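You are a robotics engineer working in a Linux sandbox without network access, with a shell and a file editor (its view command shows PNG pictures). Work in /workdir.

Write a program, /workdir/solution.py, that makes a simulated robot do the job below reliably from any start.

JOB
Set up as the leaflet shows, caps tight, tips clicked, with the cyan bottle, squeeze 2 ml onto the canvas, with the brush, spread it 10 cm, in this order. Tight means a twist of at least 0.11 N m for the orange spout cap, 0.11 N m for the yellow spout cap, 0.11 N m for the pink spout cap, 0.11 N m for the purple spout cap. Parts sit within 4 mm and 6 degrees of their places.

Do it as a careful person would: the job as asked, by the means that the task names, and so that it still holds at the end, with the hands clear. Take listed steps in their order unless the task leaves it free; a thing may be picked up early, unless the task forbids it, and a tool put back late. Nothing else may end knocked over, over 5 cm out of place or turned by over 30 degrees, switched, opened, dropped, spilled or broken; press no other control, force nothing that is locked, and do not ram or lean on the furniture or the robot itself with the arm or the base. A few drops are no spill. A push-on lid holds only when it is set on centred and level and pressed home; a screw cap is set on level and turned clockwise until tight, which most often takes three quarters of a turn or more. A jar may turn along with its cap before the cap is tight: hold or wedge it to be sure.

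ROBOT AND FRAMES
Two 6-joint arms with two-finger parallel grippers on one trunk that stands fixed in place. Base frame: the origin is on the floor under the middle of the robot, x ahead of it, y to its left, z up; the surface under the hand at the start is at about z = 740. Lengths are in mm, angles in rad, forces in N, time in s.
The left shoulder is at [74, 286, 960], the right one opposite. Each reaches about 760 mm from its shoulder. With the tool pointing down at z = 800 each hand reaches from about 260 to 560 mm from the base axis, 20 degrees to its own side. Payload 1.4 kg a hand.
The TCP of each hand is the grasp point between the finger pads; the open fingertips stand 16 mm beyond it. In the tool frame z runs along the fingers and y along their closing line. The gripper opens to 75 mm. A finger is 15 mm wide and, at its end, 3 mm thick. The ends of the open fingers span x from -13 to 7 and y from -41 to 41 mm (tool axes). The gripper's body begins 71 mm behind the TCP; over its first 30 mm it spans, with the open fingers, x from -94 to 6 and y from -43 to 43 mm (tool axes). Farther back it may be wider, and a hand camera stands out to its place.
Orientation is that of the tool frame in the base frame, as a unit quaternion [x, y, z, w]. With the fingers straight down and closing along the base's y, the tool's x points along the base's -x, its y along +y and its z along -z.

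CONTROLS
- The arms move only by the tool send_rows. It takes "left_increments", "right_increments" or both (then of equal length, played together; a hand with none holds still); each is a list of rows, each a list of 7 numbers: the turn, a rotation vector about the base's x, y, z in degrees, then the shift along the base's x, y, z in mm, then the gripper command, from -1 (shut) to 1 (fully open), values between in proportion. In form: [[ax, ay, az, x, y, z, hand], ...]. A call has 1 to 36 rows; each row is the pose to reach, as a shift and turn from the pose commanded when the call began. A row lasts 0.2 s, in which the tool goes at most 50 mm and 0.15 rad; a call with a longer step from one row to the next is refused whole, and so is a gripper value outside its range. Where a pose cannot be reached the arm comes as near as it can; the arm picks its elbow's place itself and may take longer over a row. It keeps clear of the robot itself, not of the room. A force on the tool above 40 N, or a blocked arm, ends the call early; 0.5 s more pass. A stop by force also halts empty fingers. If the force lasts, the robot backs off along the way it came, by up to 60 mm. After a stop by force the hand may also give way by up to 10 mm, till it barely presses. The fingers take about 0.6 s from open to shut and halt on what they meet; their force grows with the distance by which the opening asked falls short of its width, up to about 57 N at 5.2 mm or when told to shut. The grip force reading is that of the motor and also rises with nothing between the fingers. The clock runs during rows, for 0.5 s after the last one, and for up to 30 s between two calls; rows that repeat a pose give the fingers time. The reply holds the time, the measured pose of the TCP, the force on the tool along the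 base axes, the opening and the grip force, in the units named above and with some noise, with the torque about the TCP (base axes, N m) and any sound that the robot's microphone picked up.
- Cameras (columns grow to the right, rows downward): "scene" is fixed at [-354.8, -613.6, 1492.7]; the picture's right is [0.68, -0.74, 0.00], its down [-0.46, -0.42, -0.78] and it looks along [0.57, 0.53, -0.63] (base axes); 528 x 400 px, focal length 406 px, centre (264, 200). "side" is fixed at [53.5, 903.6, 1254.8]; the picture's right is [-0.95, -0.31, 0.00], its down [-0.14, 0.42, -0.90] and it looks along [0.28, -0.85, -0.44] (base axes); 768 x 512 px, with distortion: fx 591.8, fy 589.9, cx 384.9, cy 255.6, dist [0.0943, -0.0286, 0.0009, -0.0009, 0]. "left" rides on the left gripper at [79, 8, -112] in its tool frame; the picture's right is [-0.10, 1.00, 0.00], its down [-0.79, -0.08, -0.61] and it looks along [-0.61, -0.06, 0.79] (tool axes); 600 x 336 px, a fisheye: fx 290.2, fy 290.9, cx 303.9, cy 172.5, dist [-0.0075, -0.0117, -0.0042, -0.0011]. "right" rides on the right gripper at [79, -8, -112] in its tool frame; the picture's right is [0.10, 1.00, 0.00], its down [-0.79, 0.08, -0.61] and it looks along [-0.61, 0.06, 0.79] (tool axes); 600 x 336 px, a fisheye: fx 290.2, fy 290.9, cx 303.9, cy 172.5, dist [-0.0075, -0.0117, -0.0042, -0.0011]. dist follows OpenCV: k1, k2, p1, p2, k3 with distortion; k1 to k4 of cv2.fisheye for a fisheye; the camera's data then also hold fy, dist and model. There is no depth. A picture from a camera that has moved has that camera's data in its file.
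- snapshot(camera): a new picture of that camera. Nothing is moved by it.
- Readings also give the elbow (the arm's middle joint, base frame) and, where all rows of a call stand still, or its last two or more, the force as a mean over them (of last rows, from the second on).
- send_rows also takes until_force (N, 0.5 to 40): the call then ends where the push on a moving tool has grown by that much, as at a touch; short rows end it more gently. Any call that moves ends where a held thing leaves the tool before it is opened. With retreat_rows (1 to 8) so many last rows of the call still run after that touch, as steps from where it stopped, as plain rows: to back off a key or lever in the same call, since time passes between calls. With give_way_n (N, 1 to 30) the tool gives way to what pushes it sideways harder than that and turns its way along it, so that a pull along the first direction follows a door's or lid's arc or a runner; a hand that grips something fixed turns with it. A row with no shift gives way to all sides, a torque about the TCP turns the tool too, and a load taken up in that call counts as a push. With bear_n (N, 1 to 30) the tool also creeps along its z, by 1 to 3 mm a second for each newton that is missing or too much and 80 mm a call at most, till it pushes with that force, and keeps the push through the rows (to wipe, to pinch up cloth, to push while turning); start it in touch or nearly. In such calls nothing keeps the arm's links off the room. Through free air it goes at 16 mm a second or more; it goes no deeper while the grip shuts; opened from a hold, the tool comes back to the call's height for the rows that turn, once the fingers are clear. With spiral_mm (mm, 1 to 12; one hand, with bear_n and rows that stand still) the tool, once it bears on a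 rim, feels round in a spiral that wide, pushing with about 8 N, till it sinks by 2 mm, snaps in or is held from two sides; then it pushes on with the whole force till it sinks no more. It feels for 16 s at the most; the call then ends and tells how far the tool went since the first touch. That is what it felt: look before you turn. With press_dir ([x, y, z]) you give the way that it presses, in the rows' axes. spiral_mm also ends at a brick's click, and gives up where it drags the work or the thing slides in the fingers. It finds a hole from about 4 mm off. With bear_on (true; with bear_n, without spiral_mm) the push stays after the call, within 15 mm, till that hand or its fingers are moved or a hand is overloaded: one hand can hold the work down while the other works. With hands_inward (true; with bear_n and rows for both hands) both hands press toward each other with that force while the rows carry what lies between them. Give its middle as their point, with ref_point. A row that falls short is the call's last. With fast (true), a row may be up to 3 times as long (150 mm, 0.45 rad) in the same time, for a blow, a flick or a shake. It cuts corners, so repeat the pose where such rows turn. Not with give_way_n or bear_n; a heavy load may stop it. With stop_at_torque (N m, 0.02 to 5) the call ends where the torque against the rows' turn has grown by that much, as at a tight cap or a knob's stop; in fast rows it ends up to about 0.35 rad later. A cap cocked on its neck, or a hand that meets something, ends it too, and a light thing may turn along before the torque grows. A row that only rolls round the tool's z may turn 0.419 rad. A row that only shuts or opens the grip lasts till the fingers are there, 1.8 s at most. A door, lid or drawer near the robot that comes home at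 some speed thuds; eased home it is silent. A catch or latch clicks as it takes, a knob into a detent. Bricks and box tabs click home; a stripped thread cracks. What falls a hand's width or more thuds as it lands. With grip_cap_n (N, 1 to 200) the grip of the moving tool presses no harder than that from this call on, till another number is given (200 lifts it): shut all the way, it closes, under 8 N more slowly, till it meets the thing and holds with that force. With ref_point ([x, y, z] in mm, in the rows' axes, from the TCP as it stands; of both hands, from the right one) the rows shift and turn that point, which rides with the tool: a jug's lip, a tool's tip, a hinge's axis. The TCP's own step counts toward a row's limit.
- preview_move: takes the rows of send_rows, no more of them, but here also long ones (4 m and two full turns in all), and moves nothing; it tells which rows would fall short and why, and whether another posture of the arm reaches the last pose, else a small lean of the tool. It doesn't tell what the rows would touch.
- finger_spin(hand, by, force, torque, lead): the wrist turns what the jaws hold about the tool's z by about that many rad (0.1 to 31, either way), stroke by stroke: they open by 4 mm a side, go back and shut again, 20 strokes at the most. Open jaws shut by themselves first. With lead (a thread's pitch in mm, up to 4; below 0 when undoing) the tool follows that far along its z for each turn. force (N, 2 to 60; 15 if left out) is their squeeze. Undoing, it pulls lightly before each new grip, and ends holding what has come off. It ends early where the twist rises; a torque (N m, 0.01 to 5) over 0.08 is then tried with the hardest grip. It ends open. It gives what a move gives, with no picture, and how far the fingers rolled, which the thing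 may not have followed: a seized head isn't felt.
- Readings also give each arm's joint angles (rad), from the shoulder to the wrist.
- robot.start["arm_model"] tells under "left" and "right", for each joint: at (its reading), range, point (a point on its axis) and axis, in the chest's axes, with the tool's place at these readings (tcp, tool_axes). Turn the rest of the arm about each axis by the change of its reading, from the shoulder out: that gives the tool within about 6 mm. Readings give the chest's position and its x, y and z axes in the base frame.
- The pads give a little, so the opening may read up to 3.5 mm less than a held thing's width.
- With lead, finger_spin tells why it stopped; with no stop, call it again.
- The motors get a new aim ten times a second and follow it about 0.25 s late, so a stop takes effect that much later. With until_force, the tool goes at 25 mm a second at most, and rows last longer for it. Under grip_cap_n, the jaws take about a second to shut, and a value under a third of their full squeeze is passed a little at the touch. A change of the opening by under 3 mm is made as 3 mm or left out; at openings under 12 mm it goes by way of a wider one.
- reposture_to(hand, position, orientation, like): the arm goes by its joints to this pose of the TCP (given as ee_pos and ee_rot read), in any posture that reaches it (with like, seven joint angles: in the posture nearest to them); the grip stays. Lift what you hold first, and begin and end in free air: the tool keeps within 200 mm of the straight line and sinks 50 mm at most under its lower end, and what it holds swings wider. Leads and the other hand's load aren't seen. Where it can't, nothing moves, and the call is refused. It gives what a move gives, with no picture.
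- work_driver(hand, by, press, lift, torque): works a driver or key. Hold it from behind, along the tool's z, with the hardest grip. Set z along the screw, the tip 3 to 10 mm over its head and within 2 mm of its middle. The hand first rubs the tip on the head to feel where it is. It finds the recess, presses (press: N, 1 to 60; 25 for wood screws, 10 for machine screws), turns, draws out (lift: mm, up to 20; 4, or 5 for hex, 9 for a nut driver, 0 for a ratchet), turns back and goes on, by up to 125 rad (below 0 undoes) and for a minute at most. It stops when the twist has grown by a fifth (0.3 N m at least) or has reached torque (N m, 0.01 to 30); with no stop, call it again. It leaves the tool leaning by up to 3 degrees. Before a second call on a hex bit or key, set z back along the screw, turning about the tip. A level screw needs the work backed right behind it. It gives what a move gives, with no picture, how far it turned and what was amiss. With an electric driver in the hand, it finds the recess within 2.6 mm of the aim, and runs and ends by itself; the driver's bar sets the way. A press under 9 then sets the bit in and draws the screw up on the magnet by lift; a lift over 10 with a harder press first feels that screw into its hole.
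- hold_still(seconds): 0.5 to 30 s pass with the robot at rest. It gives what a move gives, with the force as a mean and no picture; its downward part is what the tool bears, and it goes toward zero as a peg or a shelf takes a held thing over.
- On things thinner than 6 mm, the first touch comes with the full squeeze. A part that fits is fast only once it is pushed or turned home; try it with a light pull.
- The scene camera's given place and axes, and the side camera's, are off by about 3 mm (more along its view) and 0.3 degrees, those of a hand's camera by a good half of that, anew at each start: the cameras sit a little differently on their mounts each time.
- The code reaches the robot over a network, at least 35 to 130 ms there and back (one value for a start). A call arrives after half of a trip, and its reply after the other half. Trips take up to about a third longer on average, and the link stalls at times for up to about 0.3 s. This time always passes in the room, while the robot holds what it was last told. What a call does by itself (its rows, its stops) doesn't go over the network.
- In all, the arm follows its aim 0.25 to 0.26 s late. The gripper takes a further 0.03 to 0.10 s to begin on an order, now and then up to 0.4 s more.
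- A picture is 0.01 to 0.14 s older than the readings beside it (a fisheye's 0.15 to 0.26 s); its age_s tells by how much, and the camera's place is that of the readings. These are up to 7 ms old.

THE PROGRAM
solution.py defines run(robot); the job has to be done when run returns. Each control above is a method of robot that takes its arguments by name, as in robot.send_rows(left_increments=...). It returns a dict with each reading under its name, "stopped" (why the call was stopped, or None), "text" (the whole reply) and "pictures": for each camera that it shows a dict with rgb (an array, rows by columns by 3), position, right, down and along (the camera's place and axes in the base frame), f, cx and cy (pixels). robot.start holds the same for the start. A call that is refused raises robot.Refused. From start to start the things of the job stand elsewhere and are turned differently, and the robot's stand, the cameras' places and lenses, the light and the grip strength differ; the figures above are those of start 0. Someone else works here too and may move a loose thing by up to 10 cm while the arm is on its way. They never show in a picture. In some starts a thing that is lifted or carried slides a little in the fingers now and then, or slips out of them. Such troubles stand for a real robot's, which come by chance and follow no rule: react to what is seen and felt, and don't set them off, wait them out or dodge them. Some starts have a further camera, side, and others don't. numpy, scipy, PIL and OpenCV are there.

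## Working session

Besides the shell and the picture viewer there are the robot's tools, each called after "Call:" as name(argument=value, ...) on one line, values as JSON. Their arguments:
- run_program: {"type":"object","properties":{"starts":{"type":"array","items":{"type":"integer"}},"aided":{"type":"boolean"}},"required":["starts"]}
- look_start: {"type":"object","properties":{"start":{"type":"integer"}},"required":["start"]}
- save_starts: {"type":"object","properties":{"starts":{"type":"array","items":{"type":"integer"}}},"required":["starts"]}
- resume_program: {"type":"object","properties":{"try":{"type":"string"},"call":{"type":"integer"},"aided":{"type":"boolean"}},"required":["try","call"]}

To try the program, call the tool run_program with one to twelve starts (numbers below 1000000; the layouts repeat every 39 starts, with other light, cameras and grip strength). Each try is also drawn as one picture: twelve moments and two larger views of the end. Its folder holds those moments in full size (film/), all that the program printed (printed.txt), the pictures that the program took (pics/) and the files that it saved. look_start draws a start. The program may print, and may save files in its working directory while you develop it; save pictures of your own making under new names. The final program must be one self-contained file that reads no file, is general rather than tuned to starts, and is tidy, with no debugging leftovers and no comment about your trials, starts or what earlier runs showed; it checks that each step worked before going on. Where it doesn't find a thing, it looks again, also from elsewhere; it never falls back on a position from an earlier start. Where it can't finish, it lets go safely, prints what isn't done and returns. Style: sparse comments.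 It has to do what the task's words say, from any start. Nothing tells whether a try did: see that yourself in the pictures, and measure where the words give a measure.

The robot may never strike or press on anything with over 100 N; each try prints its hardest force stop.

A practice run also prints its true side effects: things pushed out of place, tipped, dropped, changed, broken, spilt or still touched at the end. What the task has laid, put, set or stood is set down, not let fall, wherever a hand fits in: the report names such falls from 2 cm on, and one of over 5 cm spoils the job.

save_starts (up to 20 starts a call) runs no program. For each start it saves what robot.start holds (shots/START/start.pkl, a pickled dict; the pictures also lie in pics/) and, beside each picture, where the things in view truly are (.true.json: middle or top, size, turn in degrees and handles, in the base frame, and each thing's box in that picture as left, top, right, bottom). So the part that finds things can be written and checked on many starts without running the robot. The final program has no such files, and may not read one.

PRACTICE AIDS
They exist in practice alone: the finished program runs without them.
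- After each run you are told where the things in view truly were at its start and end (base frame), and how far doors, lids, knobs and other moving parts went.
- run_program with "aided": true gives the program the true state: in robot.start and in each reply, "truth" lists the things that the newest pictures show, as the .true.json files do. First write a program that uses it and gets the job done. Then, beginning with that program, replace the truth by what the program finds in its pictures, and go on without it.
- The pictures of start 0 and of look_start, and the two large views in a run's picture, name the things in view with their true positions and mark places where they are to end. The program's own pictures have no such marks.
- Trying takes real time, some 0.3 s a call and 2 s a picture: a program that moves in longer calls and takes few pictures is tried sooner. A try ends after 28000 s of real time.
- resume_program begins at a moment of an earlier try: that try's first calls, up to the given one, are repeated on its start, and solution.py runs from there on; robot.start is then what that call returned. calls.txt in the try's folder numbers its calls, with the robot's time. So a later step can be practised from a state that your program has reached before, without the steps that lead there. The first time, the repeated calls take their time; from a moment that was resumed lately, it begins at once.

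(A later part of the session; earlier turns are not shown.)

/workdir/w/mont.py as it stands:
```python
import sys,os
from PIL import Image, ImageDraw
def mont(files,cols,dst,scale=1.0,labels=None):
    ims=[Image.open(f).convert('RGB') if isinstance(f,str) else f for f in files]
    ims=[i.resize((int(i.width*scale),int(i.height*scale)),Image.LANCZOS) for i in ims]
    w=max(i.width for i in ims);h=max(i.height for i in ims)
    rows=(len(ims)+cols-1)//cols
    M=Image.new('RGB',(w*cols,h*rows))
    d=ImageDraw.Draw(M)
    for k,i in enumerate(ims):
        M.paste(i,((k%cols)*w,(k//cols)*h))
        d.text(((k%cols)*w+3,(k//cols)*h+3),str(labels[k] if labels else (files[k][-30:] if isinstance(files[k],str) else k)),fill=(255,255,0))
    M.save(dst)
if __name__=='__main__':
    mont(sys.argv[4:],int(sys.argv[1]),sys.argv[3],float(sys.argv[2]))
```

```bash
cd /workdir/w/src; cat g_job.py h_paint.py; cat ../devhooks.py ../build.py
```

```text
# ---------------------------------------------------------------- the job

CAP_START, CAP_SEAT, PITCH = 103.3, 97.3, 3.0
CANVAS_LEVEL = MAT + 60.5


def canvas_holds():
    """Level tool poses in the canvas's frame that pinch its edge."""
    edges = [(side * 65, y, 90 + side * 90) for y in np.arange(-112, 113, 16) for side in (1, -1)]
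    edges += [(x, side * 125, -90 * side) for x in np.arange(-48, 49, 8) for side in (1, -1)]
    x, y, azimuth, roll = np.array([(x, y, azimuth + swing, roll) for x, y, azimuth in edges
                                    for swing in range(-55, 56, 5) for roll in (90, -90)]).T
    return hand_pose(np.c_[x, y, np.full(len(x), 8.6)], azimuth * DEG, np.pi / 2) @ turn("z", roll * DEG)


def dipped(tool, angle, pivot=None):
    """Points a level tool downward by an angle, about the middle of its pads or another pivot."""
    pivot = apply(tool, (0, 0, 8))[..., 0, :] if pivot is None else pivot
    return swung(tool, pivot, np.cross((0, 0, 1), tool[..., :3, 2]) * np.asarray(angle)[..., None])


class Job(Hands):
    def place_riser(self, k):
        site = Site(self.tray, shift(*FRAMES[k], MAT), 5.0)
        waiting = self.risers[k:]
        waiting.sort(key=lambda riser: -1 if riser.carrier else np.inf if riser.lost else self.leg(riser, Site(None, riser.pose), site)[0])
        self.risers[k:] = waiting
        self.move(waiting[0], site)

    def least_dip(self, arm, pose, holds):
        """For each hold on the canvas, how far the hand must point downward to reach it, and at what further cost."""
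        dips, costs = np.full((2, len(holds)), np.inf)
        for dip in np.array([0, 3, 5, 7, 10, 13, 16, 20, 24, 28]) * DEG:
            left = np.isinf(dips)
            tools = dipped(pose @ holds[left], dip)
            cost = self.rate_way(arm, np.array([tools, clear_of(self.canvas, tools), shift(0, 0, 35) @ tools]), 36, (self.canvas,))
            dips[left], costs[left] = np.where(cost < 9, dip, np.inf), cost
        return dips, costs

    def place_canvas(self):
        canvas, arm, allowance = self.canvas, self.arms[0], np.zeros(2)
        self.locate(canvas, 0.0)
        for _ in range(4):
            self.lay_canvas(arm, Site(self.tray, shift(*allowance, CANVAS_LEVEL)))
            if norm(canvas.local[:2, 3]) < 2.6 and abs(heading(canvas.local)) < 2 * DEG:
                return
            allowance = np.clip(allowance - 0.7 * canvas.local[:2, 3], -6, 6)
        raise Failed("the canvas does not lie in its place")

    def lay_canvas(self, arm, site):
        canvas = self.canvas
        holds = canvas_holds()
        body = np.vstack([HAND_BALLS, np.r_[MOUNTS[arm.side][:3, 3], 18]])
        holds = holds[(canvas.distance(apply(holds, body[:, :3]), np.eye(4)) - body[:, 3]).min(1) > 10]
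        end_dips, end_costs = self.least_dip(arm, site.pose, holds)
        holds, end_dips, end_costs = (rows[np.isfinite(end_dips)] for rows in (holds, end_dips, end_costs))
        dips, costs = self.least_dip(arm, canvas.pose, holds)
        best = (costs + end_costs + (0.4 * dips + end_dips) / DEG).argmin()
        hold, dip, end_dip = holds[best], dips[best], end_dips[best]
        DEV.note("canvas hold", hold[:2, 3], np.arctan2(hold[1, 2], hold[0, 2]) / DEG, hold[2, 1], dip / DEG, end_dip / DEG, costs[best], end_costs[best])  # dev

        tool = dipped(canvas.pose @ hold, dip)
        self.travel(arm, arm.motors(clear_of(canvas, tool)), 44)
        DEV.draw(self, self.look(arm), "canvas pick", [canvas])  # dev
        arm.settle(clear_of(canvas, tool, 0.6))
        arm.wiggle(arm.motors(tool @ shift(0, 0, np.linspace(-24, 0, 8))), np.linspace(1.3, 0.6, 8))
        DEV.note("at grasp", difference(tool, arm.pose) * D6)  # dev
        DEV.draw(self, self.look(arm), "canvas pick", [canvas])  # dev
        arm.grip(0, 200)
        DEV.note("gripped", difference(tool, arm.pose) * D6)  # dev
        if abs(arm.gap - GRIPS["canvas"][0] + 1) > 4:
            arm.grip(44)
            arm.glide(clear_of(canvas, arm.target), 8.0)
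            raise Failed("the fingers missed the canvas")
        rest = canvas.pose[2, 3]
        canvas.home = canvas.pose
        arm.take(canvas, inverse(hold))
        sunk = rest - apply(arm.target @ canvas.local, canvas.points)[:, 2].min()
        arm.glide(shift(0, 0, sunk + 25) @ arm.target, force=(0, 0, GRIPS["canvas"][3]))

        def level():
            """A canvas that is let down from a slant slides a little away from the hand."""
            tool = site.pose @ inverse(canvas.local)
            return shift(*tool[:2, 2] * -9 * end_dip) @ tool

        corners = apply(self.tray.pose, grid((-58, 58), (-121, 121), [CANVAS_LEVEL]))
        pivot = corners[(corners @ level()[:3, 2]).argmax()]
        self.travel(arm, arm.motors(shift(0, 0, 30) @ dipped(level(), end_dip, pivot)))
        self.watch(arm, apply(canvas.pose, canvas.middle)[0], (), False)
        self.measure(arm, self.tray, True, 3.0, 3.0)
        arm.grasp = canvas.local
        for _ in range(3):
            tool = shift(0, 0, 8) @ dipped(level(), end_dip, pivot)
            arm.settle(tool)
            self.measure(arm, self.tray, True, 1.5, 1.0)
            miss = difference(arm.pose, shift(0, 0, 8) @ dipped(level(), end_dip, pivot))
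            DEV.note("canvas miss", miss * D6)  # dev
            if norm(miss[:2]) < 1.5:
                break
        arm.wiggle(arm.motors(shift(0, 0, np.linspace(7, -2, 7)) @ dipped(level(), end_dip, pivot)), np.linspace(1.2, 0.6, 7))
        DEV.note("touched", difference(arm.pose, dipped(level(), end_dip, pivot)) * D6)  # dev
        DEV.draw(self, self.look(self.other(arm)), "touched", [canvas])  # dev
        share = np.linspace(0, 1, 11)[1:]
        tools = dipped(dipped(level(), end_dip * (1 - share), pivot) , end_dip * share)
        arm.forget(site.pose, self.tray)
        arm.play(arm.motors(tools), np.interp(share, (0, 0.3, 0.6, 1), (13, 21, 27, 36)), np.zeros(3), rest=1)
        DEV.draw(self, self.look(self.other(arm)), "lowered", [canvas])  # dev
        arm.glide(clear_of(canvas, arm.target), 8.0)
        view = self.look(self.other(arm))
        self.gauge({canvas: spread((3, 3, 0.5), (0.3, 0.3, 2))}, [view])
        canvas.local = shift(*canvas.local[:2, 3], CANVAS_LEVEL) @ turn("z", heading(canvas.local))
        DEV.note("PLACED canvas", difference(canvas.local, shift(0, 0, CANVAS_LEVEL)) * D6)  # dev

    def place_bottle(self, k):
        self.move(self.bottles[k], Site(self.tray, shift(*HOLES[k], MAT), RACK_TOP - MAT))

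    def sweep(self, cap):
        """The best arm and hold for turning a cap, and the angles between which the hand can swing about it."""
        holds, best = holds_of(cap), (-np.inf,)
        seat = Site(cap.carrier, shift(0, 0, CAP_SEAT), -12)
        for arm in self.arms:
            for hold, tilt, free in zip(holds, TILTS, self.rate(arm, cap, seat, holds) < 9):
                for first in np.flatnonzero(free & ~np.roll(free, 1)):
                    span = 10 * (np.roll(free, -first).argmin() - 1)
                    merit = np.log(min(span, 170) + 1) - 1.5 * tilt ** 2
                    if merit > best[0]:
                        best = merit, arm, hold, 10 * first * DEG, (10 * first + span) * DEG
        if len(best) < 2 or best[3] == best[4]:
            raise Failed(f"the {cap.name} cannot be turned")
        DEV.note("sweep", best[1].side, 180 - lean(best[2]) / DEG, best[3] / DEG, best[4] / DEG)  # dev
        return best[1:]

    def cap_height(self, arm, cap):
        self.gauge({**self.stack(cap.carrier), cap: spread((0.3, 0.3, 2.5), (0.5, 0.5, 0.01))}, [self.look(arm)])
        cap.local = shift(0, 0, cap.local[2, 3])
        DEV.note("cap height", cap.local[2, 3])  # dev
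        return cap.local[2, 3]

    def stroke(self, arm, tool, start, end, press, hard):
        """Grips the cap, turns it while pressing the bottle down so that it stays, lets go and swings back."""
        count = int(np.ceil(abs(end - start) / 0.12))
        if hard:
            angles, loads = np.linspace(start, end, 9), np.interp(np.arange(9), (0, 2, 6), (0, 0.5, 1))
        else:
            angles, loads = np.r_[start, start, np.linspace(start, end, count + 1)], np.r_[0, 0.6, np.ones(count + 1)]
        back = end + (start - end) * ramp(abs(end - start), 0.13)
        easing = np.array([0.7, 0.35, 0] if hard else [0.4, 0])
        turning = len(angles)
        openings = np.r_[np.zeros(turning + len(easing) + 1), np.full(len(back) + 1, 45)]
        angles, loads = np.r_[angles, np.full(len(easing) + 2, end), back], press * np.r_[loads, easing, np.zeros(len(back) + 2)]
        path, forces, twist = arm.motors(tool(angles, -loads / 6)), np.outer(loads, (0, 0, -1)), 0.0
        cut = turning if hard else len(path)
        through = arm.play(path[:cut], openings[:cut], forces[:cut], grip_cap_n=200)
        if through and hard:
            lag = arm.aim - arm.q - arm.bias - arm.windup(arm.goal, arm.force)
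            twist = (lag[5] - FRICTION[5]) * STIFFNESS[5] / -arm.pose[2, 2]
            DEV.note("TWIST", press, twist, lag * STIFFNESS, arm.gap)  # dev
            through = arm.play(path[cut:], openings[cut:], forces[cut:])
        if not through:
            arm.grip(45)
            arm.glide(tool(start, 1), 24.0)
            arm.settle(tool(start, 1))
        return twist

    def screw(self, k):
        cap = self.caps[k]
        if cap.carrier is not self.bottles[k] or cap.lost:
            self.set_cap(k)
        arm, hold, low, high = self.sweep(cap)
        base = cap.carrier.pose

        def tool(angle, height=0.0):
            return shift(*cap.pose[:3, 3]) @ shift(0, 0, height) @ turn("z", heading(base) + angle) @ hold

        self.travel(arm, arm.motors(tool(high, 24)), 45)
        self.look(arm)
        arm.settle(tool(high, 1))
        for _ in range(4):
            above = self.cap_height(arm, cap) - CAP_SEAT
            angle = np.clip(above + 0.7, 0.3, 4.0) / PITCH * 2 * np.pi
            count = int(np.ceil(angle / (high - low)))
            for _ in range(count):
                self.stroke(arm, tool, high, high - angle / count, 8, False)
                cap.local = shift(0, 0, max(cap.local[2, 3] - PITCH * angle / count / (2 * np.pi), CAP_SEAT))
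            self.calibration.loosen_tray(1.0, 0.2)
            if above < 3.3:
                break
        DEV.truth(self, cap)  # dev
        middle, half = (low + high) / 2, min((high - low) / 2, 22 * DEG)
        arm.play(arm.motors(tool(np.linspace(high, middle + half, 2 + int((high - middle - half) / 0.12)))))
        give = norm(difference(*links(arm.goal + np.array([arm.windup(arm.goal, np.array([0, 0, -1.0])), np.zeros(6)]))[-1])[:3])
        DEV.note("give", give)  # dev
        for _ in range(3):
            self.stroke(arm, tool, middle + half, middle - half, min(22, 195 / give), True)
            DEV.truth(self, cap)  # dev
        above = self.cap_height(arm, cap) - CAP_SEAT
        arm.glide(tool(middle + half, RISE))
        if above > 1.3:
            raise Failed(f"the {cap.name} does not go down its thread")
        cap.local = shift(0, 0, CAP_SEAT)

    def set_cap(self, k):
        self.move(self.caps[k], Site(self.bottles[k], shift(0, 0, CAP_START), 110 - CAP_START))

    def fit_tip(self, k):
        self.move(self.tips[k], Site(self.caps[k], shift(0, 0, 29.5), 10.5))

    def place_cup(self):
        self.move(self.cup, Site(self.tray, shift(*HOLES[4], MAT), RACK_TOP - MAT))


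# ---------------------------------------------------------------- painting

NOZZLE, DRAWN_BACK, BRISTLES = shift(0, 0, -158), shift(0, 0, -50), shift(-122, 0, -2)
CANVAS_TOP = CANVAS_LEVEL + 17.6
DOSE, STROKE = 2.0, 140.0
CELL = 0.5


def paint_patch(view, surface, halves, place, hiders):
    """The cells of a level surface that the patch of cyan paint nearest to a place on it covers."""
    xs, ys = (np.arange(-half, half, CELL) for half in halves)
    cells = grid(xs, ys, [1.0]).reshape(len(xs), len(ys), 3)
    pixels = view.project(apply(surface, cells))
    shown = view.sample(view.clear * (1 - view.silhouette([hull for thing in hiders for hull in thing.hulls()], 3)), pixels, False) > 0
    labels, count = ndimage.label(ndimage.binary_opening((view.sample(view.layer("teal"), pixels) > 0.5) & shown, iterations=3))
    if count == 0:
        return np.zeros((0, 3))
    nearness = np.exp(-(norm(cells[..., :2] - place[:2]) / 25) ** 2)
    patch = labels == 1 + ndimage.sum(nearness, labels, np.arange(count) + 1).argmax()
    around = ndimage.binary_dilation(patch, iterations=8) & shown
    red = view.sample(view.layer("colour")[..., 0].copy(), pixels)
    edge = (np.median(red[patch]) + np.median(red[ndimage.binary_dilation(around, iterations=4) & ~around])) / 2
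    patch = ndimage.binary_fill_holes(around & (red < edge) | ndimage.binary_erosion(patch, iterations=3))
    DEV.patch(view, pixels, patch)  # dev
    return cells[patch]


def volume_of(cells):
    """The ml in a round blob, by the widest circle in it; this paint stands thicker as it grows wider."""
    if len(cells) < 20:
        return 0.0
    index = np.round((cells[:, :2] - cells[:, :2].min(0)) / CELL).astype(int) + 1
    mask = np.zeros(index.max(0) + 2, bool)
    mask[tuple(index.T)] = True
    radius = ndimage.distance_transform_edt(mask).max() * CELL
    DEV.note("blob diameter", 2 * radius, 2 * np.sqrt(len(cells) / np.pi) * CELL)  # dev
    return 1.6e-3 * (np.pi * radius ** 2) ** 1.15


class Painter(Job):
    spot, stroke_end = None, None

    def plan_squeeze(self, place):
        """The best way to hold the cyan bottle's nozzle over a place: (cost, arm, hold, the bottle's pose there)."""
        azimuth, dip, spin = grid(np.arange(0, 360, 15), (30, 40, 50, 60), np.arange(0, 360, 15)).T * DEG
        poses = shift(*place + (0, 0, 32)) @ turn("z", azimuth) @ turn("y", np.pi / 2 + dip) @ turn("z", spin) @ NOZZLE
        arm, holds, best = self.nearest(self.cyan.pose[:3, 3]), holds_of(self.cyan, TILTS[TILTS > 44 * DEG]), (np.inf,)
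        for hold, costs in zip(holds, self.rate(arm, self.cyan, Site(None, self.cyan.pose), holds)):
            way = np.array([poses @ hold, poses @ DRAWN_BACK @ hold])
            there = self.rate_way(arm, way, 45, (self.cyan,)) + 8 * (np.pi / 2 - dip) ** 2
            if costs.min() + there.min() < best[0]:
                best = costs.min() + there.min(), arm, spins_of(self.cyan)[costs.argmin()] @ hold, poses[there.argmin()]
        return best

    def plan_stroke(self, start, end):
        """The best way to drag the bristles from start to end: (cost, arm, hold, the brush's slant)."""
        azimuth, pitch = grid(np.arange(0, 360, 12), (22, 30, 40)).T * DEG
        slants = turn("z", azimuth) @ turn("y", pitch) @ BRISTLES
        trailing = np.c_[np.cos(azimuth), np.sin(azimuth)] @ (start - end)[:2] / norm(start - end)
        way = shift(*np.array([start, (start + end) / 2, end, start + (0, 0, 30), end + (0, 0, 30)]).T)[:, None] @ slants
        holds = holds_of(self.brush, TILTS[:-3])
        holds, best = shift(-8) @ np.vstack([holds, turn("z", np.pi) @ holds]), (np.inf,)
        for arm in self.arms:
            for hold, cost in zip(holds, self.rate(arm, self.brush, Site(None, self.brush.pose), holds)[:, 0]):
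                if cost < best[0]:
                    there = self.rate_way(arm, way @ hold, 18, (self.brush,)) + (np.pi - lean(slants @ hold)) ** 2
                    there += np.where(trailing > -0.1, 3 * (1 - trailing) ** 2, np.inf) + 6 * (pitch - 35 * DEG) ** 2
                    if cost + there.min() < best[0]:
                        best = cost + there.min(), arm, hold, slants[there.argmin()]
        return best

    def plan_painting(self):
        """Where on the canvas the paint is to go, and where the stroke is to end."""
        options = []
        for side in 1, -1:
            ends = np.array([(-15, side * 65, 17.6), (-15, side * (65 - STROKE), 17.6)])
            start, end = apply(self.canvas.pose, ends)
            a, b = self.plan_squeeze(start), self.plan_stroke(start, end)
            DEV.note("painting", side, a[0], b[0], *([b[1].side, 180 - lean(b[2]) / DEG, heading(b[3]) / DEG, lean(b[3]) / DEG, 180 - lean(b[3] @ b[2]) / DEG] if len(b) > 1 else []))  # dev
            options.append((a[0] + b[0], ends))
        return min(options, key=lambda option: option[0])[1]

    def paint_cells(self, view, hiders):
        return paint_patch(view, self.canvas.pose @ shift(0, 0, 17.6), (60, 123), self.spot, hiders)

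    def pulse(self, arm, squeeze):
        jog = np.outer((1, -1, 1, -1, 0), (0, 0, 0, 0, 0.006, 0))
        arm.send(np.r_[arm.aim + jog[0], 0][None], grip_cap_n=squeeze)
        arm.send(np.c_[arm.aim - jog[0] + jog[1:], np.zeros(4)], grip_cap_n=GRIPS["squeeze bottle"][2])

    def squeeze_paint(self):
        cyan = self.cyan
        self.locate(cyan)
        if self.spot is None:
            self.spot, self.stroke_end = self.plan_painting()
        place = apply(self.canvas.pose, self.spot)[0]
        _, arm, hold, pose = self.plan_squeeze(place)
        self.pick(arm, cyan, hold)
        self.measure(arm, None, False)
        DEV.grip_test(self, arm)  # dev
        self.travel(arm, arm.motors(pose @ inverse(cyan.local)))
        self.watch(arm, place, (self.canvas,), False, 22.0)
        squeeze, volume, cells = 10.5, 0.0, []
        for _ in range(12):
            arm.glide(pose @ inverse(cyan.local))
            DEV.pulse(self, arm, squeeze, volume)  # dev
            arm.glide(pose @ DRAWN_BACK @ inverse(cyan.local))
            cells = self.paint_cells(self.look(self.other(arm)), [cyan, arm.fingers()])
            gain, volume = volume_of(cells) - volume, volume_of(cells)
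            DEV.note("DOSE", squeeze, "volume", volume, cells.mean(0) if len(cells) else "")  # dev
            if volume > DOSE:
                break
            squeeze += 1.5 * (gain < 0.05)
        if len(cells):
            self.spot = np.r_[cells.mean(0)[:2], 17.6]
        self.put_away(arm)

    def spread_paint(self):
        brush = self.brush
        self.locate(brush, 2.0)
        way = (self.stroke_end - self.spot) * (0, 1, 0)
        way /= norm(way)
        start, end = apply(self.canvas.pose, [self.spot - 18 * way, self.spot + STROKE * way])
        _, arm, hold, slant = self.plan_stroke(start, end)
        self.pick(arm, brush, hold)

        def tool(share, height):
            return shift(0, 0, height) @ shift(*(start + np.multiply.outer(share, end - start)).T) @ slant @ inverse(brush.local)

        self.travel(arm, arm.motors(tool(0, 30)))
        self.watch(arm, apply(self.canvas.pose, (0, 0, 18))[0], (self.canvas,), False)
        for depth in 2, 5:
            self.measure(arm, None, True)
            arm.settle(tool(0, 10))
            shares = np.r_[np.zeros(4), np.linspace(0, 1, 25)]
            arm.wiggle(arm.motors(tool(shares, np.interp(np.arange(29), (0, 3), (7, -depth)))), np.full(29, 1.0))
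            DEV.both(self, arm, "stroked", [brush])  # dev
            arm.glide(tool(1, 30))
            self.travel(arm, arm.motors(tool(0, 30)))
            view = self.look(self.other(arm))
            cells = self.paint_cells(view, [brush, arm.fingers()])
            self.gauge({self.canvas: spread((3, 3, 0.1), (0.1, 0.1, 2))}, [view])
            DEV.note("SMEAR", ((cells - self.spot) @ way).max() if len(cells) else 0, "canvas", self.canvas.local[:2, 3])  # dev
        self.put_away(arm)


import pickle, time, os
from PIL import Image, ImageDraw
np.set_printoptions(precision=2, suppress=True, linewidth=200)


class Dev:
    def __init__(self):
        self.log, self.n, self.calls, self.t, self.sends = None, 0, 0, 0, []
        self.quiet = False
    def note(self, *a):
        if self.log is None:
            self.log = open("log.txt", "w")
        print(f"[{self.calls} t{self.t:.0f} c{time.process_time():.0f}]", *[f"{x:.2f}" if isinstance(x, (float, np.floating)) else x for x in a], file=self.log, flush=True)
    def sent(self, arm, reply, options):
        self.t = reply["t"]
        s = arm.side
        self.note("  sent", s[0], "lag", ((arm.aim - arm.q) * 1000).round(), "miss", difference(arm.target, arm.pose)[:3].round(1), "gap", arm.gap, "gf", reply[s + "_grip_force"],
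                  "F", reply.get(s + "_mean force", reply[s + "_ft_force"]), "T", reply[s + "_wrist_torque"], options or "", reply["stopped"] or "")
        extra = [l for l in reply["text"].split("\n") if not l.startswith(("t:", "left_", "right_", "chest ", "left joints", "right joints")) and l.strip()]
        if extra and extra != [reply["stopped"]]:
            self.note("  TEXT", extra)
    def viewed(self, world, view):
        self.n += 1
        view.n, self.world = self.n, world
        self.note("view", self.n, view.arm.side, "placed" if view.placed else "-", "tray", world.calibration.x[-3:] * (1, 1, 57.3))
    def draw(self, world, view, tag="", things=None, scale=1.5):
        im = Image.fromarray(view.rgb).resize((int(view.rgb.shape[1] * scale), int(view.rgb.shape[0] * scale)), Image.BICUBIC)
        d = ImageDraw.Draw(im)
        for t in things or world.things:
            if t.local is None or norm(t.pose[:3, 3] - view.eye) > 700: continue
            for paint, pts, n, dep in outline(view, t, t.pose, world.standing() if things else ()):
                for x, y in (view.project(apply(t.pose, pts)) + 0.5) * scale - 0.5: d.point((x, y), fill=(255, 0, 0) if t.lost else (0, 255, 0))
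        P = apply(world.tray.pose, TRAY_POINTS)
        for x, y in (view.project(P)[view.sees(P)] + 0.5) * scale - 0.5: d.point((x, y), fill=(255, 255, 0))
        im = im.rotate(180) if view.fisheye else im
        ImageDraw.Draw(im).text((5, 20), f"{view.n} {tag}", fill=(255, 255, 0))
        os.makedirs("v", exist_ok=True); im.save(f"v/{view.n:03d}.jpg", quality=88)
    def surveyed(self, world, views):
        for v in views: self.draw(world, v, "survey")
        for t in world.things: self.note(t.name, None if t.lost else (t.pose[:3, 3], heading(t.pose) / DEG))
        for side in FEET: self.note(side, world.calibration.part(side) / Calibration.UNITS)
    def save(self, world, name):
        pickle.dump(dict(state=freeze(world), calls=self.calls, n=self.n), open(f"state_{name}.pkl", "wb"))
        self.note("SAVED", name, "call", self.calls)


def freeze(obj):
    import io
    class P(pickle.Pickler):
        def persistent_id(self, o):
            if isinstance(o, Counting): return "robot"
            if isinstance(o, type) and globals().get(o.__name__) is o and o.__module__ == __name__: return "class " + o.__name__
    b = io.BytesIO(); P(b).dump(obj); return b.getvalue()


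def thaw(path, robot=None):
    import io
    D = pickle.load(open(path, "rb"))
    class U(pickle.Unpickler):
        def persistent_load(self, pid): return robot if pid == "robot" else globals()[pid[6:]]
    DEV.calls, DEV.n = D["calls"], D["n"]
    return U(io.BytesIO(D["state"])).load()


class Counting:
    """Counts the calls and keeps the replies for a replay."""
    def __init__(self, robot):
        self.robot, self.start, self.Refused = robot, robot.start, robot.Refused
        self.file = open("replies.pkl", "wb")
        self.keep(robot.start, "start", {})
    def keep(self, reply, name, kw):
        slim = dict(reply); DEV.last_truth = reply.get("truth") or getattr(DEV, "last_truth", [])
        if name != "start":
            slim["pictures"] = {c: dict(p, rgb=cv2.imencode(".png", p["rgb"])[1]) for c, p in (reply.get("pictures") or {}).items()}
        pickle.dump((name, kw, slim), self.file); self.file.flush()
    def __getattr__(self, name):
        if name.startswith("__"): raise AttributeError(name)
        def call(**kw):
            reply = getattr(self.robot, name)(**kw)
            DEV.calls += 1
            self.keep(reply, name, kw)
            return reply
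        return call


DEV = Dev()
D6 = (1, 1, 1, 57.3, 57.3, 57.3)


def dev_truth(world, *things, camera=None):
    if "truth" not in world.robot.start: return
    T = world.robot.snapshot(camera=camera or "scene").get("truth") or []
    if isinstance(T, dict): T = T.get("things", T)
    for t in T:
        if any(x.name.split()[0] in t["name"] for x in things):
            DEV.note("   TRUTH", t["name"], t["centre"], t.get("yaw"), t.get("tilt"))
DEV.truth = dev_truth
def start_number():
    return int(os.getcwd().rsplit("start", 1)[1].split("_")[0])


def dev_both(world, arm, tag, things=None):
    things = things or [arm.held]
    for a in (world.other(arm), arm):
        p = world.robot.snapshot(camera=a.side)["pictures"][a.side]
        DEV.n += 1
        im = Image.fromarray(np.asarray(p["rgb"])[..., :3]).resize((900, 504), Image.BICUBIC).rotate(180)
        ImageDraw.Draw(im).text((5, 20), f"{DEV.n} {tag}", fill=(255, 255, 0)); os.makedirs("v", exist_ok=True); im.save(f"v/{DEV.n:03d}.jpg", quality=90)
DEV.both = dev_both
def dev_patch(view, pixels, patch):
    im = view.sample(np.ascontiguousarray(view.rgb), pixels).copy()
    marked = im.copy(); marked[patch & ~ndimage.binary_erosion(patch)] = (255, 255, 0)
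    os.makedirs("v", exist_ok=True)
    Image.fromarray(np.vstack([marked[::-1, ::-1]])).save(f"v/p{view.n:03d}.png"); DEV.draw(DEV.world, view, "paint", [DEV.world.cyan])
DEV.patch = dev_patch
def dev_true(thing):
    T = getattr(DEV, "last_truth", [])
    if isinstance(T, dict): T = T.get("things", T)
    word = {"riser": "stool", "cup": "small"}.get(thing.kind, thing.kind)
    T = [t for t in T if word in t["name"] and (thing.paint not in COLOURS or thing.paint in t["name"])]
    if not T: return ""
    t = min(T, key=lambda t: norm(np.array(t["centre"]) - thing.pose[:3, 3]))
    return f"| TRUE {t['centre']} yaw {t.get('yaw')} tilt {t.get('tilt')}"
DEV.true = dev_true
DEV.trials = DEV.grip_test = lambda *a: None
DEV.pulse = lambda w, arm, squeeze, volume: w.pulse(arm, squeeze)
import sys,glob,re
src=''.join(open(f).read() for f in sorted(glob.glob('/workdir/w/src/*.py')))
if len(sys.argv)>1 and sys.argv[1]=='final':
    src=''.join(l for l in src.splitlines(True) if not l.rstrip().endswith('# dev'))
else:
    src+=open('/workdir/w/devhooks.py').read()+''.join('\n\n'+open(f).read() for f in sys.argv[1:])
compile(src,'solution.py','exec')
open('/workdir/solution.py','w').write(src); print(len(src.splitlines()),'lines')
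```

```bash
cd /workdir/runs; for s in 0 6 36 1 3 15; do echo == $s; grep -hE "HOLD|PULSE|DOSE|blob diam|SMEAR|TROUBLE|SLID|painting" 024_start$s/log.txt; done
```

```text
== 0
[84 t212 c50] SLID riser
[186 t422 c65] painting 1 7.39 1.17 right 24.00 72.00 22.00 2.00
[186 t422 c65] painting -1 7.21 2.41 right 0.00 -48.00 30.00 30.00
[194 t446 c66] SLID cyan bottle
[196 t451 c66] HOLD 2.00 11.50 42.80
[197 t453 c66] HOLD 1.60 10.70 42.80
[198 t455 c66] HOLD 1.30 11.60 42.80
[199 t458 c66] HOLD 1.00 11.70 42.80
[200 t460 c67] HOLD 0.80 11.20 42.80
[201 t462 c67] HOLD 0.60 56.20 42.50
[202 t464 c67] HOLD 0.40 55.70 42.50
[203 t466 c67] HOLD 0.20 0.00 43.60
[204 t468 c67] HOLD after 6.50 None
[214 t500 c68] DOSE 10.50 volume 0.00 
[219 t507 c68] blob diameter 20.88 21.65
[219 t507 c68] blob diameter 20.88 21.65
[219 t507 c68] DOSE 12.00 volume 1.31 [-16.25  67.37   1.  ]
[224 t514 c68] blob diameter 32.65 33.94
[224 t514 c68] blob diameter 32.65 33.94
[224 t514 c68] DOSE 12.00 volume 3.68 [-16.45  67.17   1.  ]
[228 t531 c69] SLID cyan bottle
[250 t588 c72] SMEAR -6.83 canvas [0.31 1.67]
[259 t606 c74] SMEAR -5.33 canvas [0.01 1.39]
== 6
[133 t305 c60] painting 1 8.01 1.29 right 37.00 60.00 30.00 7.00
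[133 t305 c61] painting -1 7.79 2.77 right 16.00 -60.00 40.00 56.00
[143 t335 c62] HOLD 2.00 10.20 44.40
[144 t337 c62] HOLD 1.60 10.00 44.40
[145 t339 c62] HOLD 1.30 10.00 44.40
[146 t342 c62] HOLD 1.00 5.60 44.40
[147 t344 c62] HOLD 0.80 51.30 44.00
[148 t346 c62] HOLD 0.60 50.90 44.00
[149 t348 c62] HOLD 0.40 1.00 44.80
[150 t349 c62] HOLD after 4.70 43.80
[156 t369 c62] PULSE 1
[159 t372 c63] DOSE 10.50 volume 0.00 
[161 t376 c63] PULSE 2
[164 t378 c63] blob diameter 14.76 15.75
[164 t378 c63] blob diameter 14.76 15.75
[164 t378 c63] DOSE 12.00 volume 0.59 [-21.89  75.12   1.  ]
[166 t382 c63] PULSE 1
[169 t385 c63] blob diameter 17.46 18.30
[169 t385 c63] blob diameter 17.46 18.30
[169 t385 c63] DOSE 12.00 volume 0.87 [-21.61  75.16   1.  ]
[171 t389 c63] PULSE 3
[174 t392 c63] blob diameter 23.35 24.29
[174 t392 c63] blob diameter 23.35 24.29
[174 t392 c63] DOSE 12.00 volume 1.70 [-21.51  74.34   1.  ]
[176 t396 c63] PULSE 2
[179 t399 c64] blob diameter 26.68 27.62
[179 t399 c64] blob diameter 26.68 27.62
[179 t399 c64] DOSE 12.00 volume 2.31 [-21.73  74.4    1.  ]
[208 t476 c68] SMEAR 51.40 canvas [-2.35  1.21]
[217 t492 c69] SMEAR 56.40 canvas [-2.5   1.14]
== 36
[119 t276 c45] TROUBLE the fingers missed the canvas
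[160 t370 c51] SLID canvas
[191 t415 c56] painting 1 9.82 1.21 left 8.00 120.00 40.00 32.00
[191 t415 c57] painting -1 7.10 1.44 left 8.00 -120.00 30.00 22.00
[200 t438 c58] HOLD 2.00 10.70 42.80
[201 t440 c58] HOLD 1.60 10.30 42.80
[202 t442 c58] HOLD 1.30 10.20 42.80
[203 t444 c58] HOLD 1.00 9.70 42.80
[204 t447 c58] HOLD 0.80 10.30 42.80
[205 t449 c58] HOLD 0.60 5.80 42.90
[206 t451 c58] HOLD 0.40 51.20 42.50
[207 t453 c58] HOLD 0.20 1.10 43.00
[208 t455 c58] HOLD after 4.70 42.30
[214 t472 c58] PULSE 1
[217 t475 c59] blob diameter 51.43 53.94
[217 t475 c59] blob diameter 51.43 53.94
[217 t475 c59] DOSE 10.50 volume 10.45 [ -1.19 -82.55   1.  ]
[243 t546 c62] SMEAR 140.05 canvas [-0.34  0.25]
[252 t563 c64] SMEAR 142.55 canvas [-0.29  0.01]
== 1
[126 t293 c52] painting 1 9.29 1.94 left 16.00 120.00 40.00 56.00
[126 t293 c53] painting -1 7.49 3.72 left 16.00 -156.00 40.00 56.00
[141 t333 c55] DOSE 10.50 volume 0.00 
[146 t340 c55] blob diameter 20.81 22.84
[146 t340 c55] blob diameter 20.81 22.84
[146 t340 c55] DOSE 12.00 volume 1.30 [-11.89 -67.06   1.  ]
[151 t347 c55] blob diameter 31.76 33.21
[151 t347 c55] blob diameter 31.76 33.21
[151 t347 c55] DOSE 12.00 volume 3.45 [-12.54 -67.14   1.  ]
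[177 t422 c59] SMEAR 37.14 canvas [-2.36  1.45]
[186 t440 c60] SMEAR 138.64 canvas [-2.36  1.52]
[189 t452 c61] SLID brush
== 3
[36 t104 c39] SLID riser
[132 t312 c54] painting 1 9.98 1.69 right 37.00 60.00 22.00 15.00
[132 t312 c55] painting -1 7.61 3.79 left 31.00 -156.00 30.00 61.00
[147 t356 c57] blob diameter 24.17 30.10
[147 t356 c57] blob diameter 24.17 30.10
[147 t356 c57] DOSE 10.50 volume 1.84 [-20.97 -52.74   1.  ]
[152 t363 c57] blob diameter 24.35 30.37
[152 t363 c57] blob diameter 24.35 30.37
[152 t363 c57] DOSE 10.50 volume 1.87 [-21.04 -52.59   1.  ]
[157 t370 c57] blob diameter 32.45 36.35
[157 t370 c57] blob diameter 32.45 36.35
[157 t370 c57] DOSE 12.00 volume 3.62 [-18.69 -52.53   1.  ]
[187 t446 c62] SMEAR 49.03 canvas [-3.03 -2.06]
[196 t463 c63] SMEAR 62.53 canvas [-3.01 -1.95]
[199 t476 c64] SLID brush
== 15
[154 t346 c58] painting 1 7.98 1.25 right 31.00 60.00 22.00 9.00
[154 t346 c58] painting -1 7.39 1.92 left 16.00 -120.00 22.00 6.00
[169 t389 c60] blob diameter 23.09 24.77
[169 t389 c60] blob diameter 23.09 24.77
[169 t389 c60] DOSE 10.50 volume 1.66 [-24.34  74.64   1.  ]
[174 t396 c60] blob diameter 30.41 32.86
[174 t396 c60] blob diameter 30.41 32.86
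[174 t396 c60] DOSE 10.50 volume 3.12 [-22.01  73.74   1.  ]
```

```bash
cd /workdir/runs; grep -hE "SLID|TROUBLE" 024_start*/log.txt | head -30; ls 024_start36 024_start36/v | head -120 | tr '\n' ' '
```

```text
[84 t212 c50] SLID riser
[194 t446 c66] SLID cyan bottle
[228 t531 c69] SLID cyan bottle
[189 t452 c61] SLID brush
[36 t103 c38] SLID riser
[39 t110 c39] SLID riser
[42 t116 c40] SLID riser
[45 t123 c41] SLID riser
[48 t129 c41] SLID riser
[53 t138 c42] SLID riser
[56 t145 c43] SLID riser
[64 t162 c44] SLID riser
[67 t169 c45] SLID riser
[70 t176 c46] SLID riser
[73 t182 c47] SLID riser
[83 t205 c48] SLID riser
[86 t212 c49] SLID riser
[89 t218 c49] SLID riser
[92 t224 c50] SLID riser
[97 t233 c51] SLID riser
[100 t239 c51] SLID riser
[108 t255 c53] SLID riser
[111 t261 c54] SLID riser
[36 t104 c39] SLID riser
[199 t476 c64] SLID brush
[119 t276 c45] TROUBLE the fingers missed the canvas
[160 t370 c51] SLID canvas
024_start36: calls.txt film film.png log.txt pics printed.txt replies.pkl solution.py state_canvas.pkl state_end.pkl state_paint.pkl state_risers.pkl state_survey.pkl v  024_start36/v: 001.jpg 002.jpg 003.jpg 004.jpg 005.jpg 006.jpg 007.jpg 008.jpg 009.jpg 010.jpg 011.jpg 012.jpg 013.jpg 014.jpg 015.jpg 016.jpg 017.jpg 018.jpg 019.jpg 020.jpg 021.jpg 022.jpg 023.jpg 024.jpg 025.jpg 026.jpg 027.jpg 028.jpg 029.jpg 030.jpg 031.jpg 032.jpg 033.jpg 034.jpg 035.jpg 036.jpg 037.jpg 038.jpg 039.jpg 040.jpg 041.jpg 043.jpg 044.jpg 046.jpg 047.jpg 048.jpg 049.jpg 050.jpg 051.jpg 052.jpg 053.jpg 054.jpg 055.jpg 056.jpg 057.jpg 058.jpg 059.jpg 060.jpg 061.jpg 062.jpg 063.jpg 064.jpg 065.jpg 066.jpg 067.jpg 068.jpg 069.jpg 070.jpg 071.jpg 072.jpg 073.jpg 074.jpg 075.jpg 076.jpg 077.jpg 078.jpg 079.jpg 080.jpg 081.jpg 082.jpg 083.jpg 084.jpg 085.jpg 086.jpg 087.jpg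 088.jpg 089.jpg 090.jpg 091.jpg 092.jpg p079.png p086.png p091.png 
```

```bash
cd /workdir/runs; python ../w/mont.py 12 1 /tmp/m.png $(for s in 0 6 1 3 36; do ls 024_start$s/v/p*.png; done); python -c "
from PIL import Image; print(Image.open('/tmp/m.png').size)"; for s in 0 6 1 3 36; do ls 024_start$s/v/p*.png; done | tr '\n' ' '
```

```text
(5904, 480)
024_start0/v/p079.png 024_start0/v/p080.png 024_start0/v/p087.png 024_start0/v/p092.png 024_start6/v/p055.png 024_start6/v/p056.png 024_start6/v/p057.png 024_start6/v/p058.png 024_start6/v/p067.png 024_start6/v/p072.png 024_start1/v/p053.png 024_start1/v/p054.png 024_start1/v/p061.png 024_start1/v/p066.png 024_start3/v/p054.png 024_start3/v/p055.png 024_start3/v/p056.png 024_start3/v/p065.png 024_start3/v/p070.png 024_start36/v/p079.png 024_start36/v/p086.png 024_start36/v/p091.png 
```

View /tmp/m.png

```text
read_image /tmp/m.png failed: ret.returncode=1, ret.stderr=b'convert: the picture is 5904x480 pixels; each side may be at most 4096\n'
```

```bash
cd /workdir/runs; python ../w/mont.py 4 1 /tmp/m.png $(for s in 0 6 1 3 36; do ls 024_start$s/v/p*.png; done); python -c "
from PIL import Image; print(Image.open('/tmp/m.png').size)"
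```

```text
(1968, 1440)
```

View /tmp/m.png

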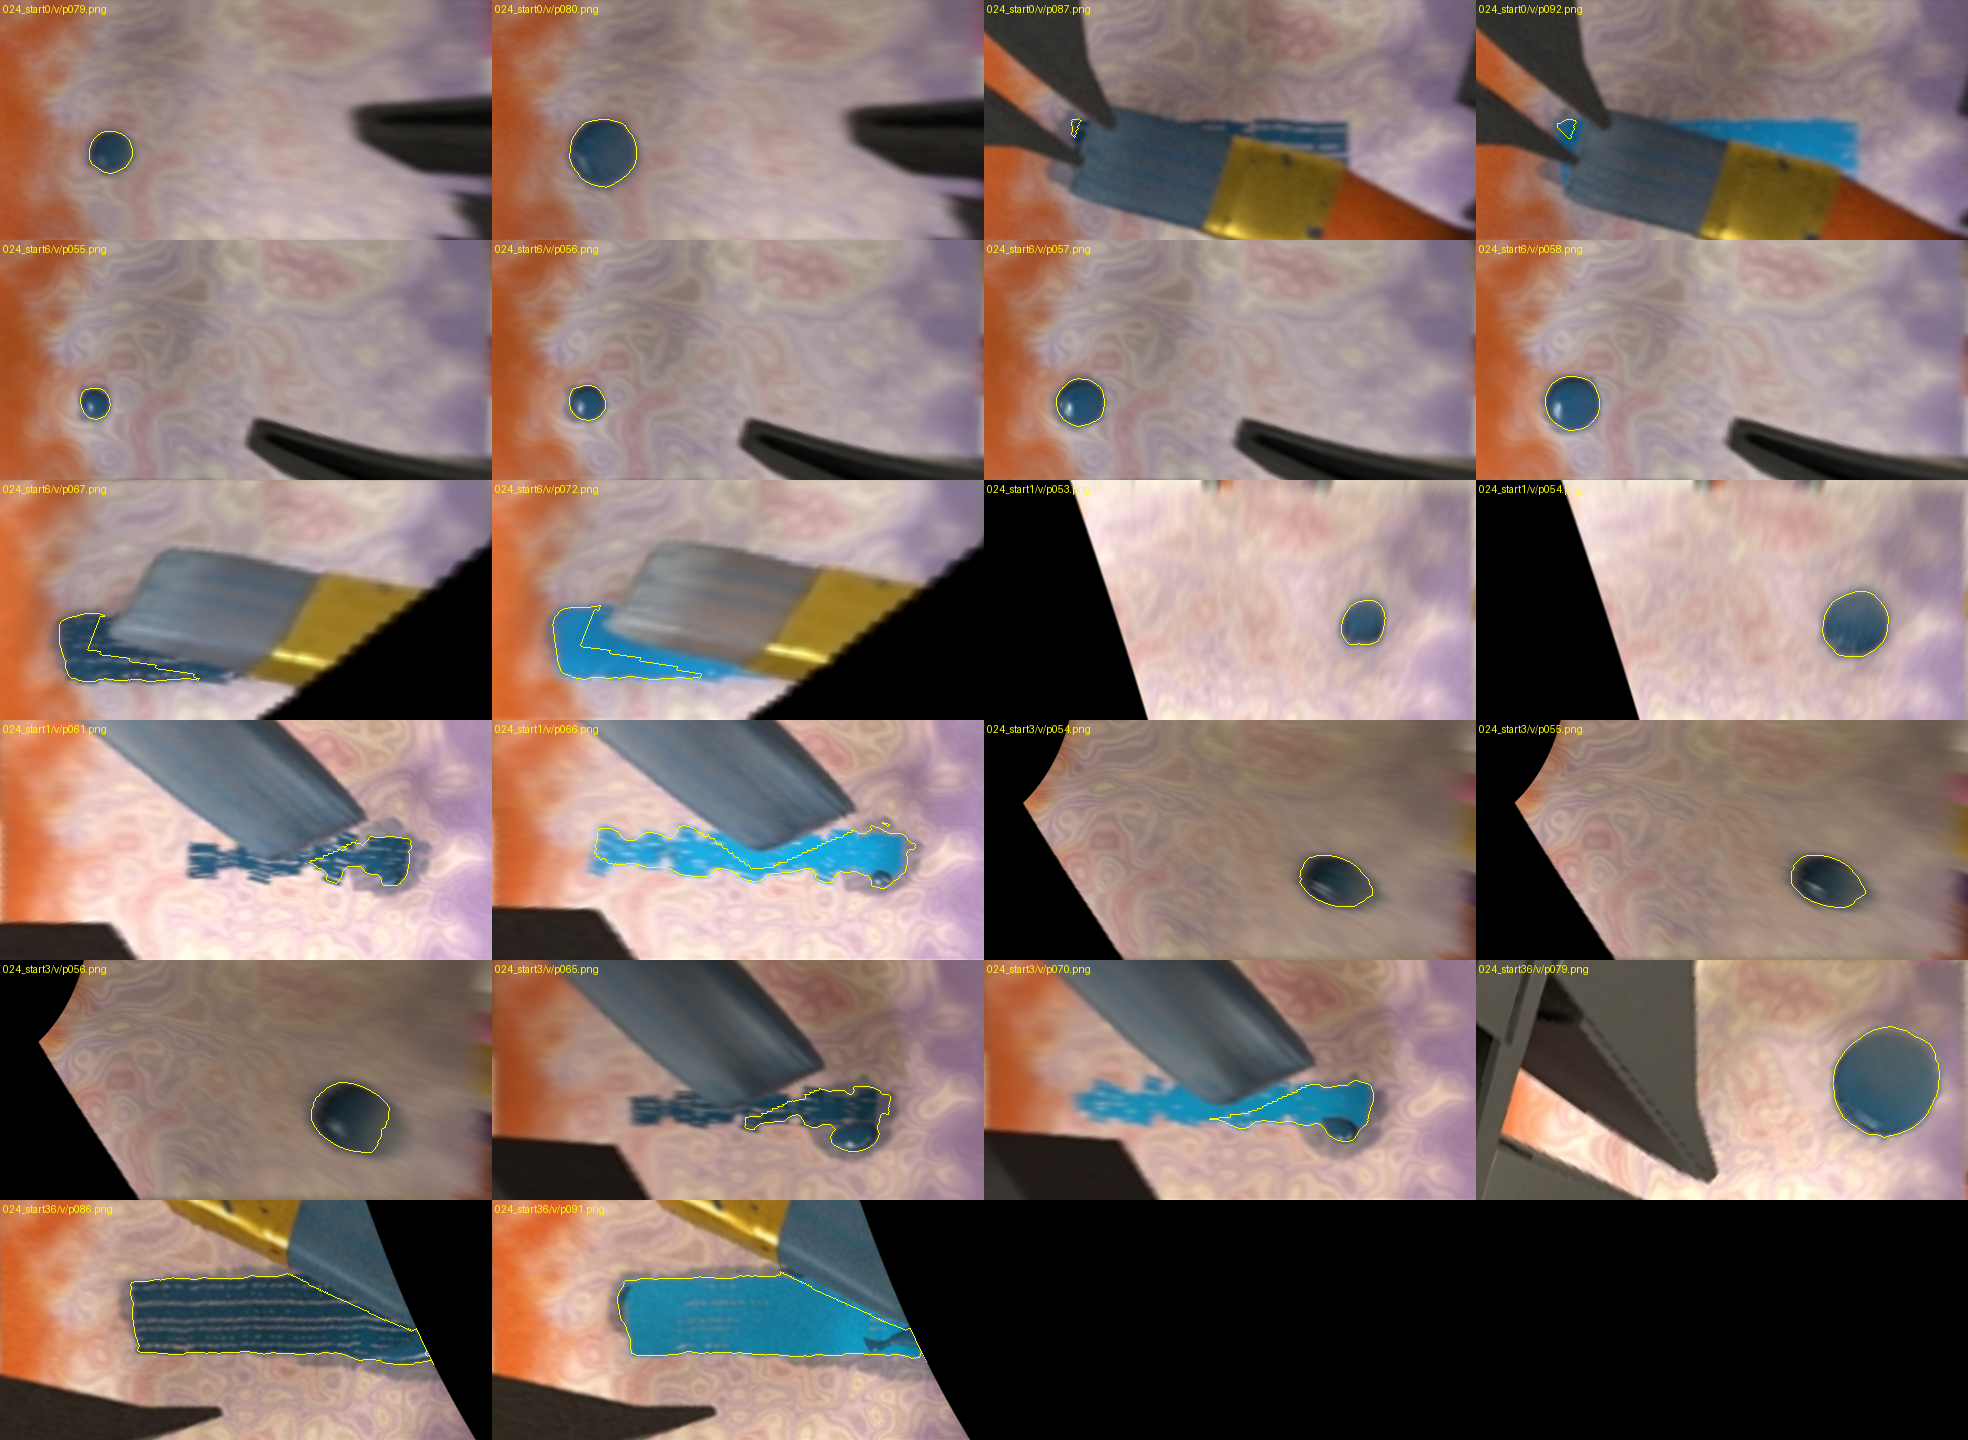

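```bash
cd /workdir/runs; for s in 0 1 3 15 6; do echo == $s; awk '/measured cyan/{f=1} f' 024_start$s/log.txt | grep -E "grip_cap|DOSE|PULSE" | grep -v "'grip_cap_n': 11}" | sed -E 's/lag \[[^]]*\] miss \[[^]]*\] //; s/ F \[.*T \[[^]]*\]//' | head -24; done
```

```text
== 0
[204 t468 c67]   sent r gap 42.80 gf 6.50 {'grip_cap_n': 2} 
[211 t496 c67]   sent r gap 42.80 gf 6.00 {'grip_cap_n': 10.5} 
[212 t498 c67]   sent r gap 42.80 gf 6.30 {'grip_cap_n': 2.0} 
[214 t500 c68] DOSE 10.50 volume 0.00 
[216 t503 c68]   sent r gap 42.80 gf 11.60 {'grip_cap_n': 12.0} 
[217 t505 c68]   sent r gap 42.80 gf 6.10 {'grip_cap_n': 2.0} 
[219 t507 c68] DOSE 12.00 volume 1.31 [-16.25  67.37   1.  ]
[221 t510 c68]   sent r gap 42.80 gf 11.30 {'grip_cap_n': np.float64(12.0)} 
[222 t512 c68]   sent r gap 42.80 gf 6.10 {'grip_cap_n': 2.0} 
[224 t514 c68] DOSE 12.00 volume 3.68 [-16.45  67.17   1.  ]
[238 t561 c70]   sent r gap 21.60 gf 56.80 {'grip_cap_n': 200.0} 
== 1
[138 t330 c54]   sent r gap 44.60 gf 6.10 {'grip_cap_n': 10.5} 
[139 t331 c54]   sent r gap 44.60 gf 6.00 {'grip_cap_n': 2.0} 
[141 t333 c55] DOSE 10.50 volume 0.00 
[143 t336 c55]   sent r gap 44.60 gf 11.70 {'grip_cap_n': 12.0} 
[144 t338 c55]   sent r gap 44.60 gf 6.40 {'grip_cap_n': 2.0} 
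[146 t340 c55] DOSE 12.00 volume 1.30 [-11.89 -67.06   1.  ]
[148 t344 c55]   sent r gap 44.60 gf 11.40 {'grip_cap_n': np.float64(12.0)} 
[149 t345 c55]   sent r gap 44.60 gf 6.20 {'grip_cap_n': 2.0} 
[151 t347 c55] DOSE 12.00 volume 3.45 [-12.54 -67.14   1.  ]
[165 t391 c57]   sent l gap 21.60 gf 58.20 {'grip_cap_n': 200.0} 
== 3
[144 t353 c57]   sent r gap 44.50 gf 10.60 {'grip_cap_n': 10.5} 
[145 t354 c57]   sent r gap 44.50 gf 6.40 {'grip_cap_n': 2.0} 
[147 t356 c57] DOSE 10.50 volume 1.84 [-20.97 -52.74   1.  ]
[149 t359 c57]   sent r gap 44.50 gf 6.40 {'grip_cap_n': np.float64(10.5)} 
[150 t361 c57]   sent r gap 44.50 gf 6.60 {'grip_cap_n': 2.0} 
[152 t363 c57] DOSE 10.50 volume 1.87 [-21.04 -52.59   1.  ]
[154 t366 c57]   sent r gap 44.50 gf 11.20 {'grip_cap_n': np.float64(12.0)} 
[155 t368 c57]   sent r gap 44.50 gf 6.40 {'grip_cap_n': 2.0} 
[157 t370 c57] DOSE 12.00 volume 3.62 [-18.69 -52.53   1.  ]
[175 t416 c60]   sent l gap 21.60 gf 56.70 {'grip_cap_n': 200.0} 
== 15
[166 t385 c60]   sent r gap 44.50 gf 10.20 {'grip_cap_n': 10.5} 
[167 t387 c60]   sent r gap 44.50 gf 5.60 {'grip_cap_n': 2.0} 
[169 t389 c60] DOSE 10.50 volume 1.66 [-24.34  74.64   1.  ]
[171 t393 c60]   sent r gap 44.50 gf 10.40 {'grip_cap_n': np.float64(10.5)} 
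[172 t394 c60]   sent r gap 44.50 gf 6.10 {'grip_cap_n': 2.0} 
[174 t396 c60] DOSE 10.50 volume 3.12 [-22.01  73.74   1.  ]
== 6
[150 t349 c62]   sent r gap 44.80 gf 4.70 {'grip_cap_n': 2} 
[156 t369 c62]   sent r gap 44.80 gf 5.40 {'grip_cap_n': 10.5} 
[156 t369 c62] PULSE 1
[157 t370 c62]   sent r gap 44.80 gf 4.80 {'grip_cap_n': 2} 
[159 t372 c63] DOSE 10.50 volume 0.00 
[161 t376 c63]   sent r gap 44.80 gf 5.90 {'grip_cap_n': 12.0} 
[161 t376 c63] PULSE 2
[162 t376 c63]   sent r gap 44.80 gf 5.20 {'grip_cap_n': 2} 
[164 t378 c63] DOSE 12.00 volume 0.59 [-21.89  75.12   1.  ]
[166 t382 c63]   sent r gap 44.80 gf 5.70 {'grip_cap_n': np.float64(12.0)} 
[166 t382 c63] PULSE 1
[167 t383 c63]   sent r gap 44.80 gf 5.30 {'grip_cap_n': 2} 
[169 t385 c63] DOSE 12.00 volume 0.87 [-21.61  75.16   1.  ]
[171 t389 c63]   sent r gap 44.80 gf 5.60 {'grip_cap_n': np.float64(12.0)} 
[171 t389 c63] PULSE 3
[172 t390 c63]   sent r gap 44.80 gf 5.30 {'grip_cap_n': 2} 
[174 t392 c63] DOSE 12.00 volume 1.70 [-21.51  74.34   1.  ]
[176 t396 c63]   sent r gap 44.80 gf 5.50 {'grip_cap_n': np.float64(12.0)} 
[176 t396 c63] PULSE 2
[177 t397 c63]   sent r gap 44.80 gf 5.50 {'grip_cap_n': 2} 
[179 t399 c64] DOSE 12.00 volume 2.31 [-21.73  74.4    1.  ]
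[195 t442 c66]   sent r gap 21.50 gf 53.30 {'grip_cap_n': 200.0} 
```

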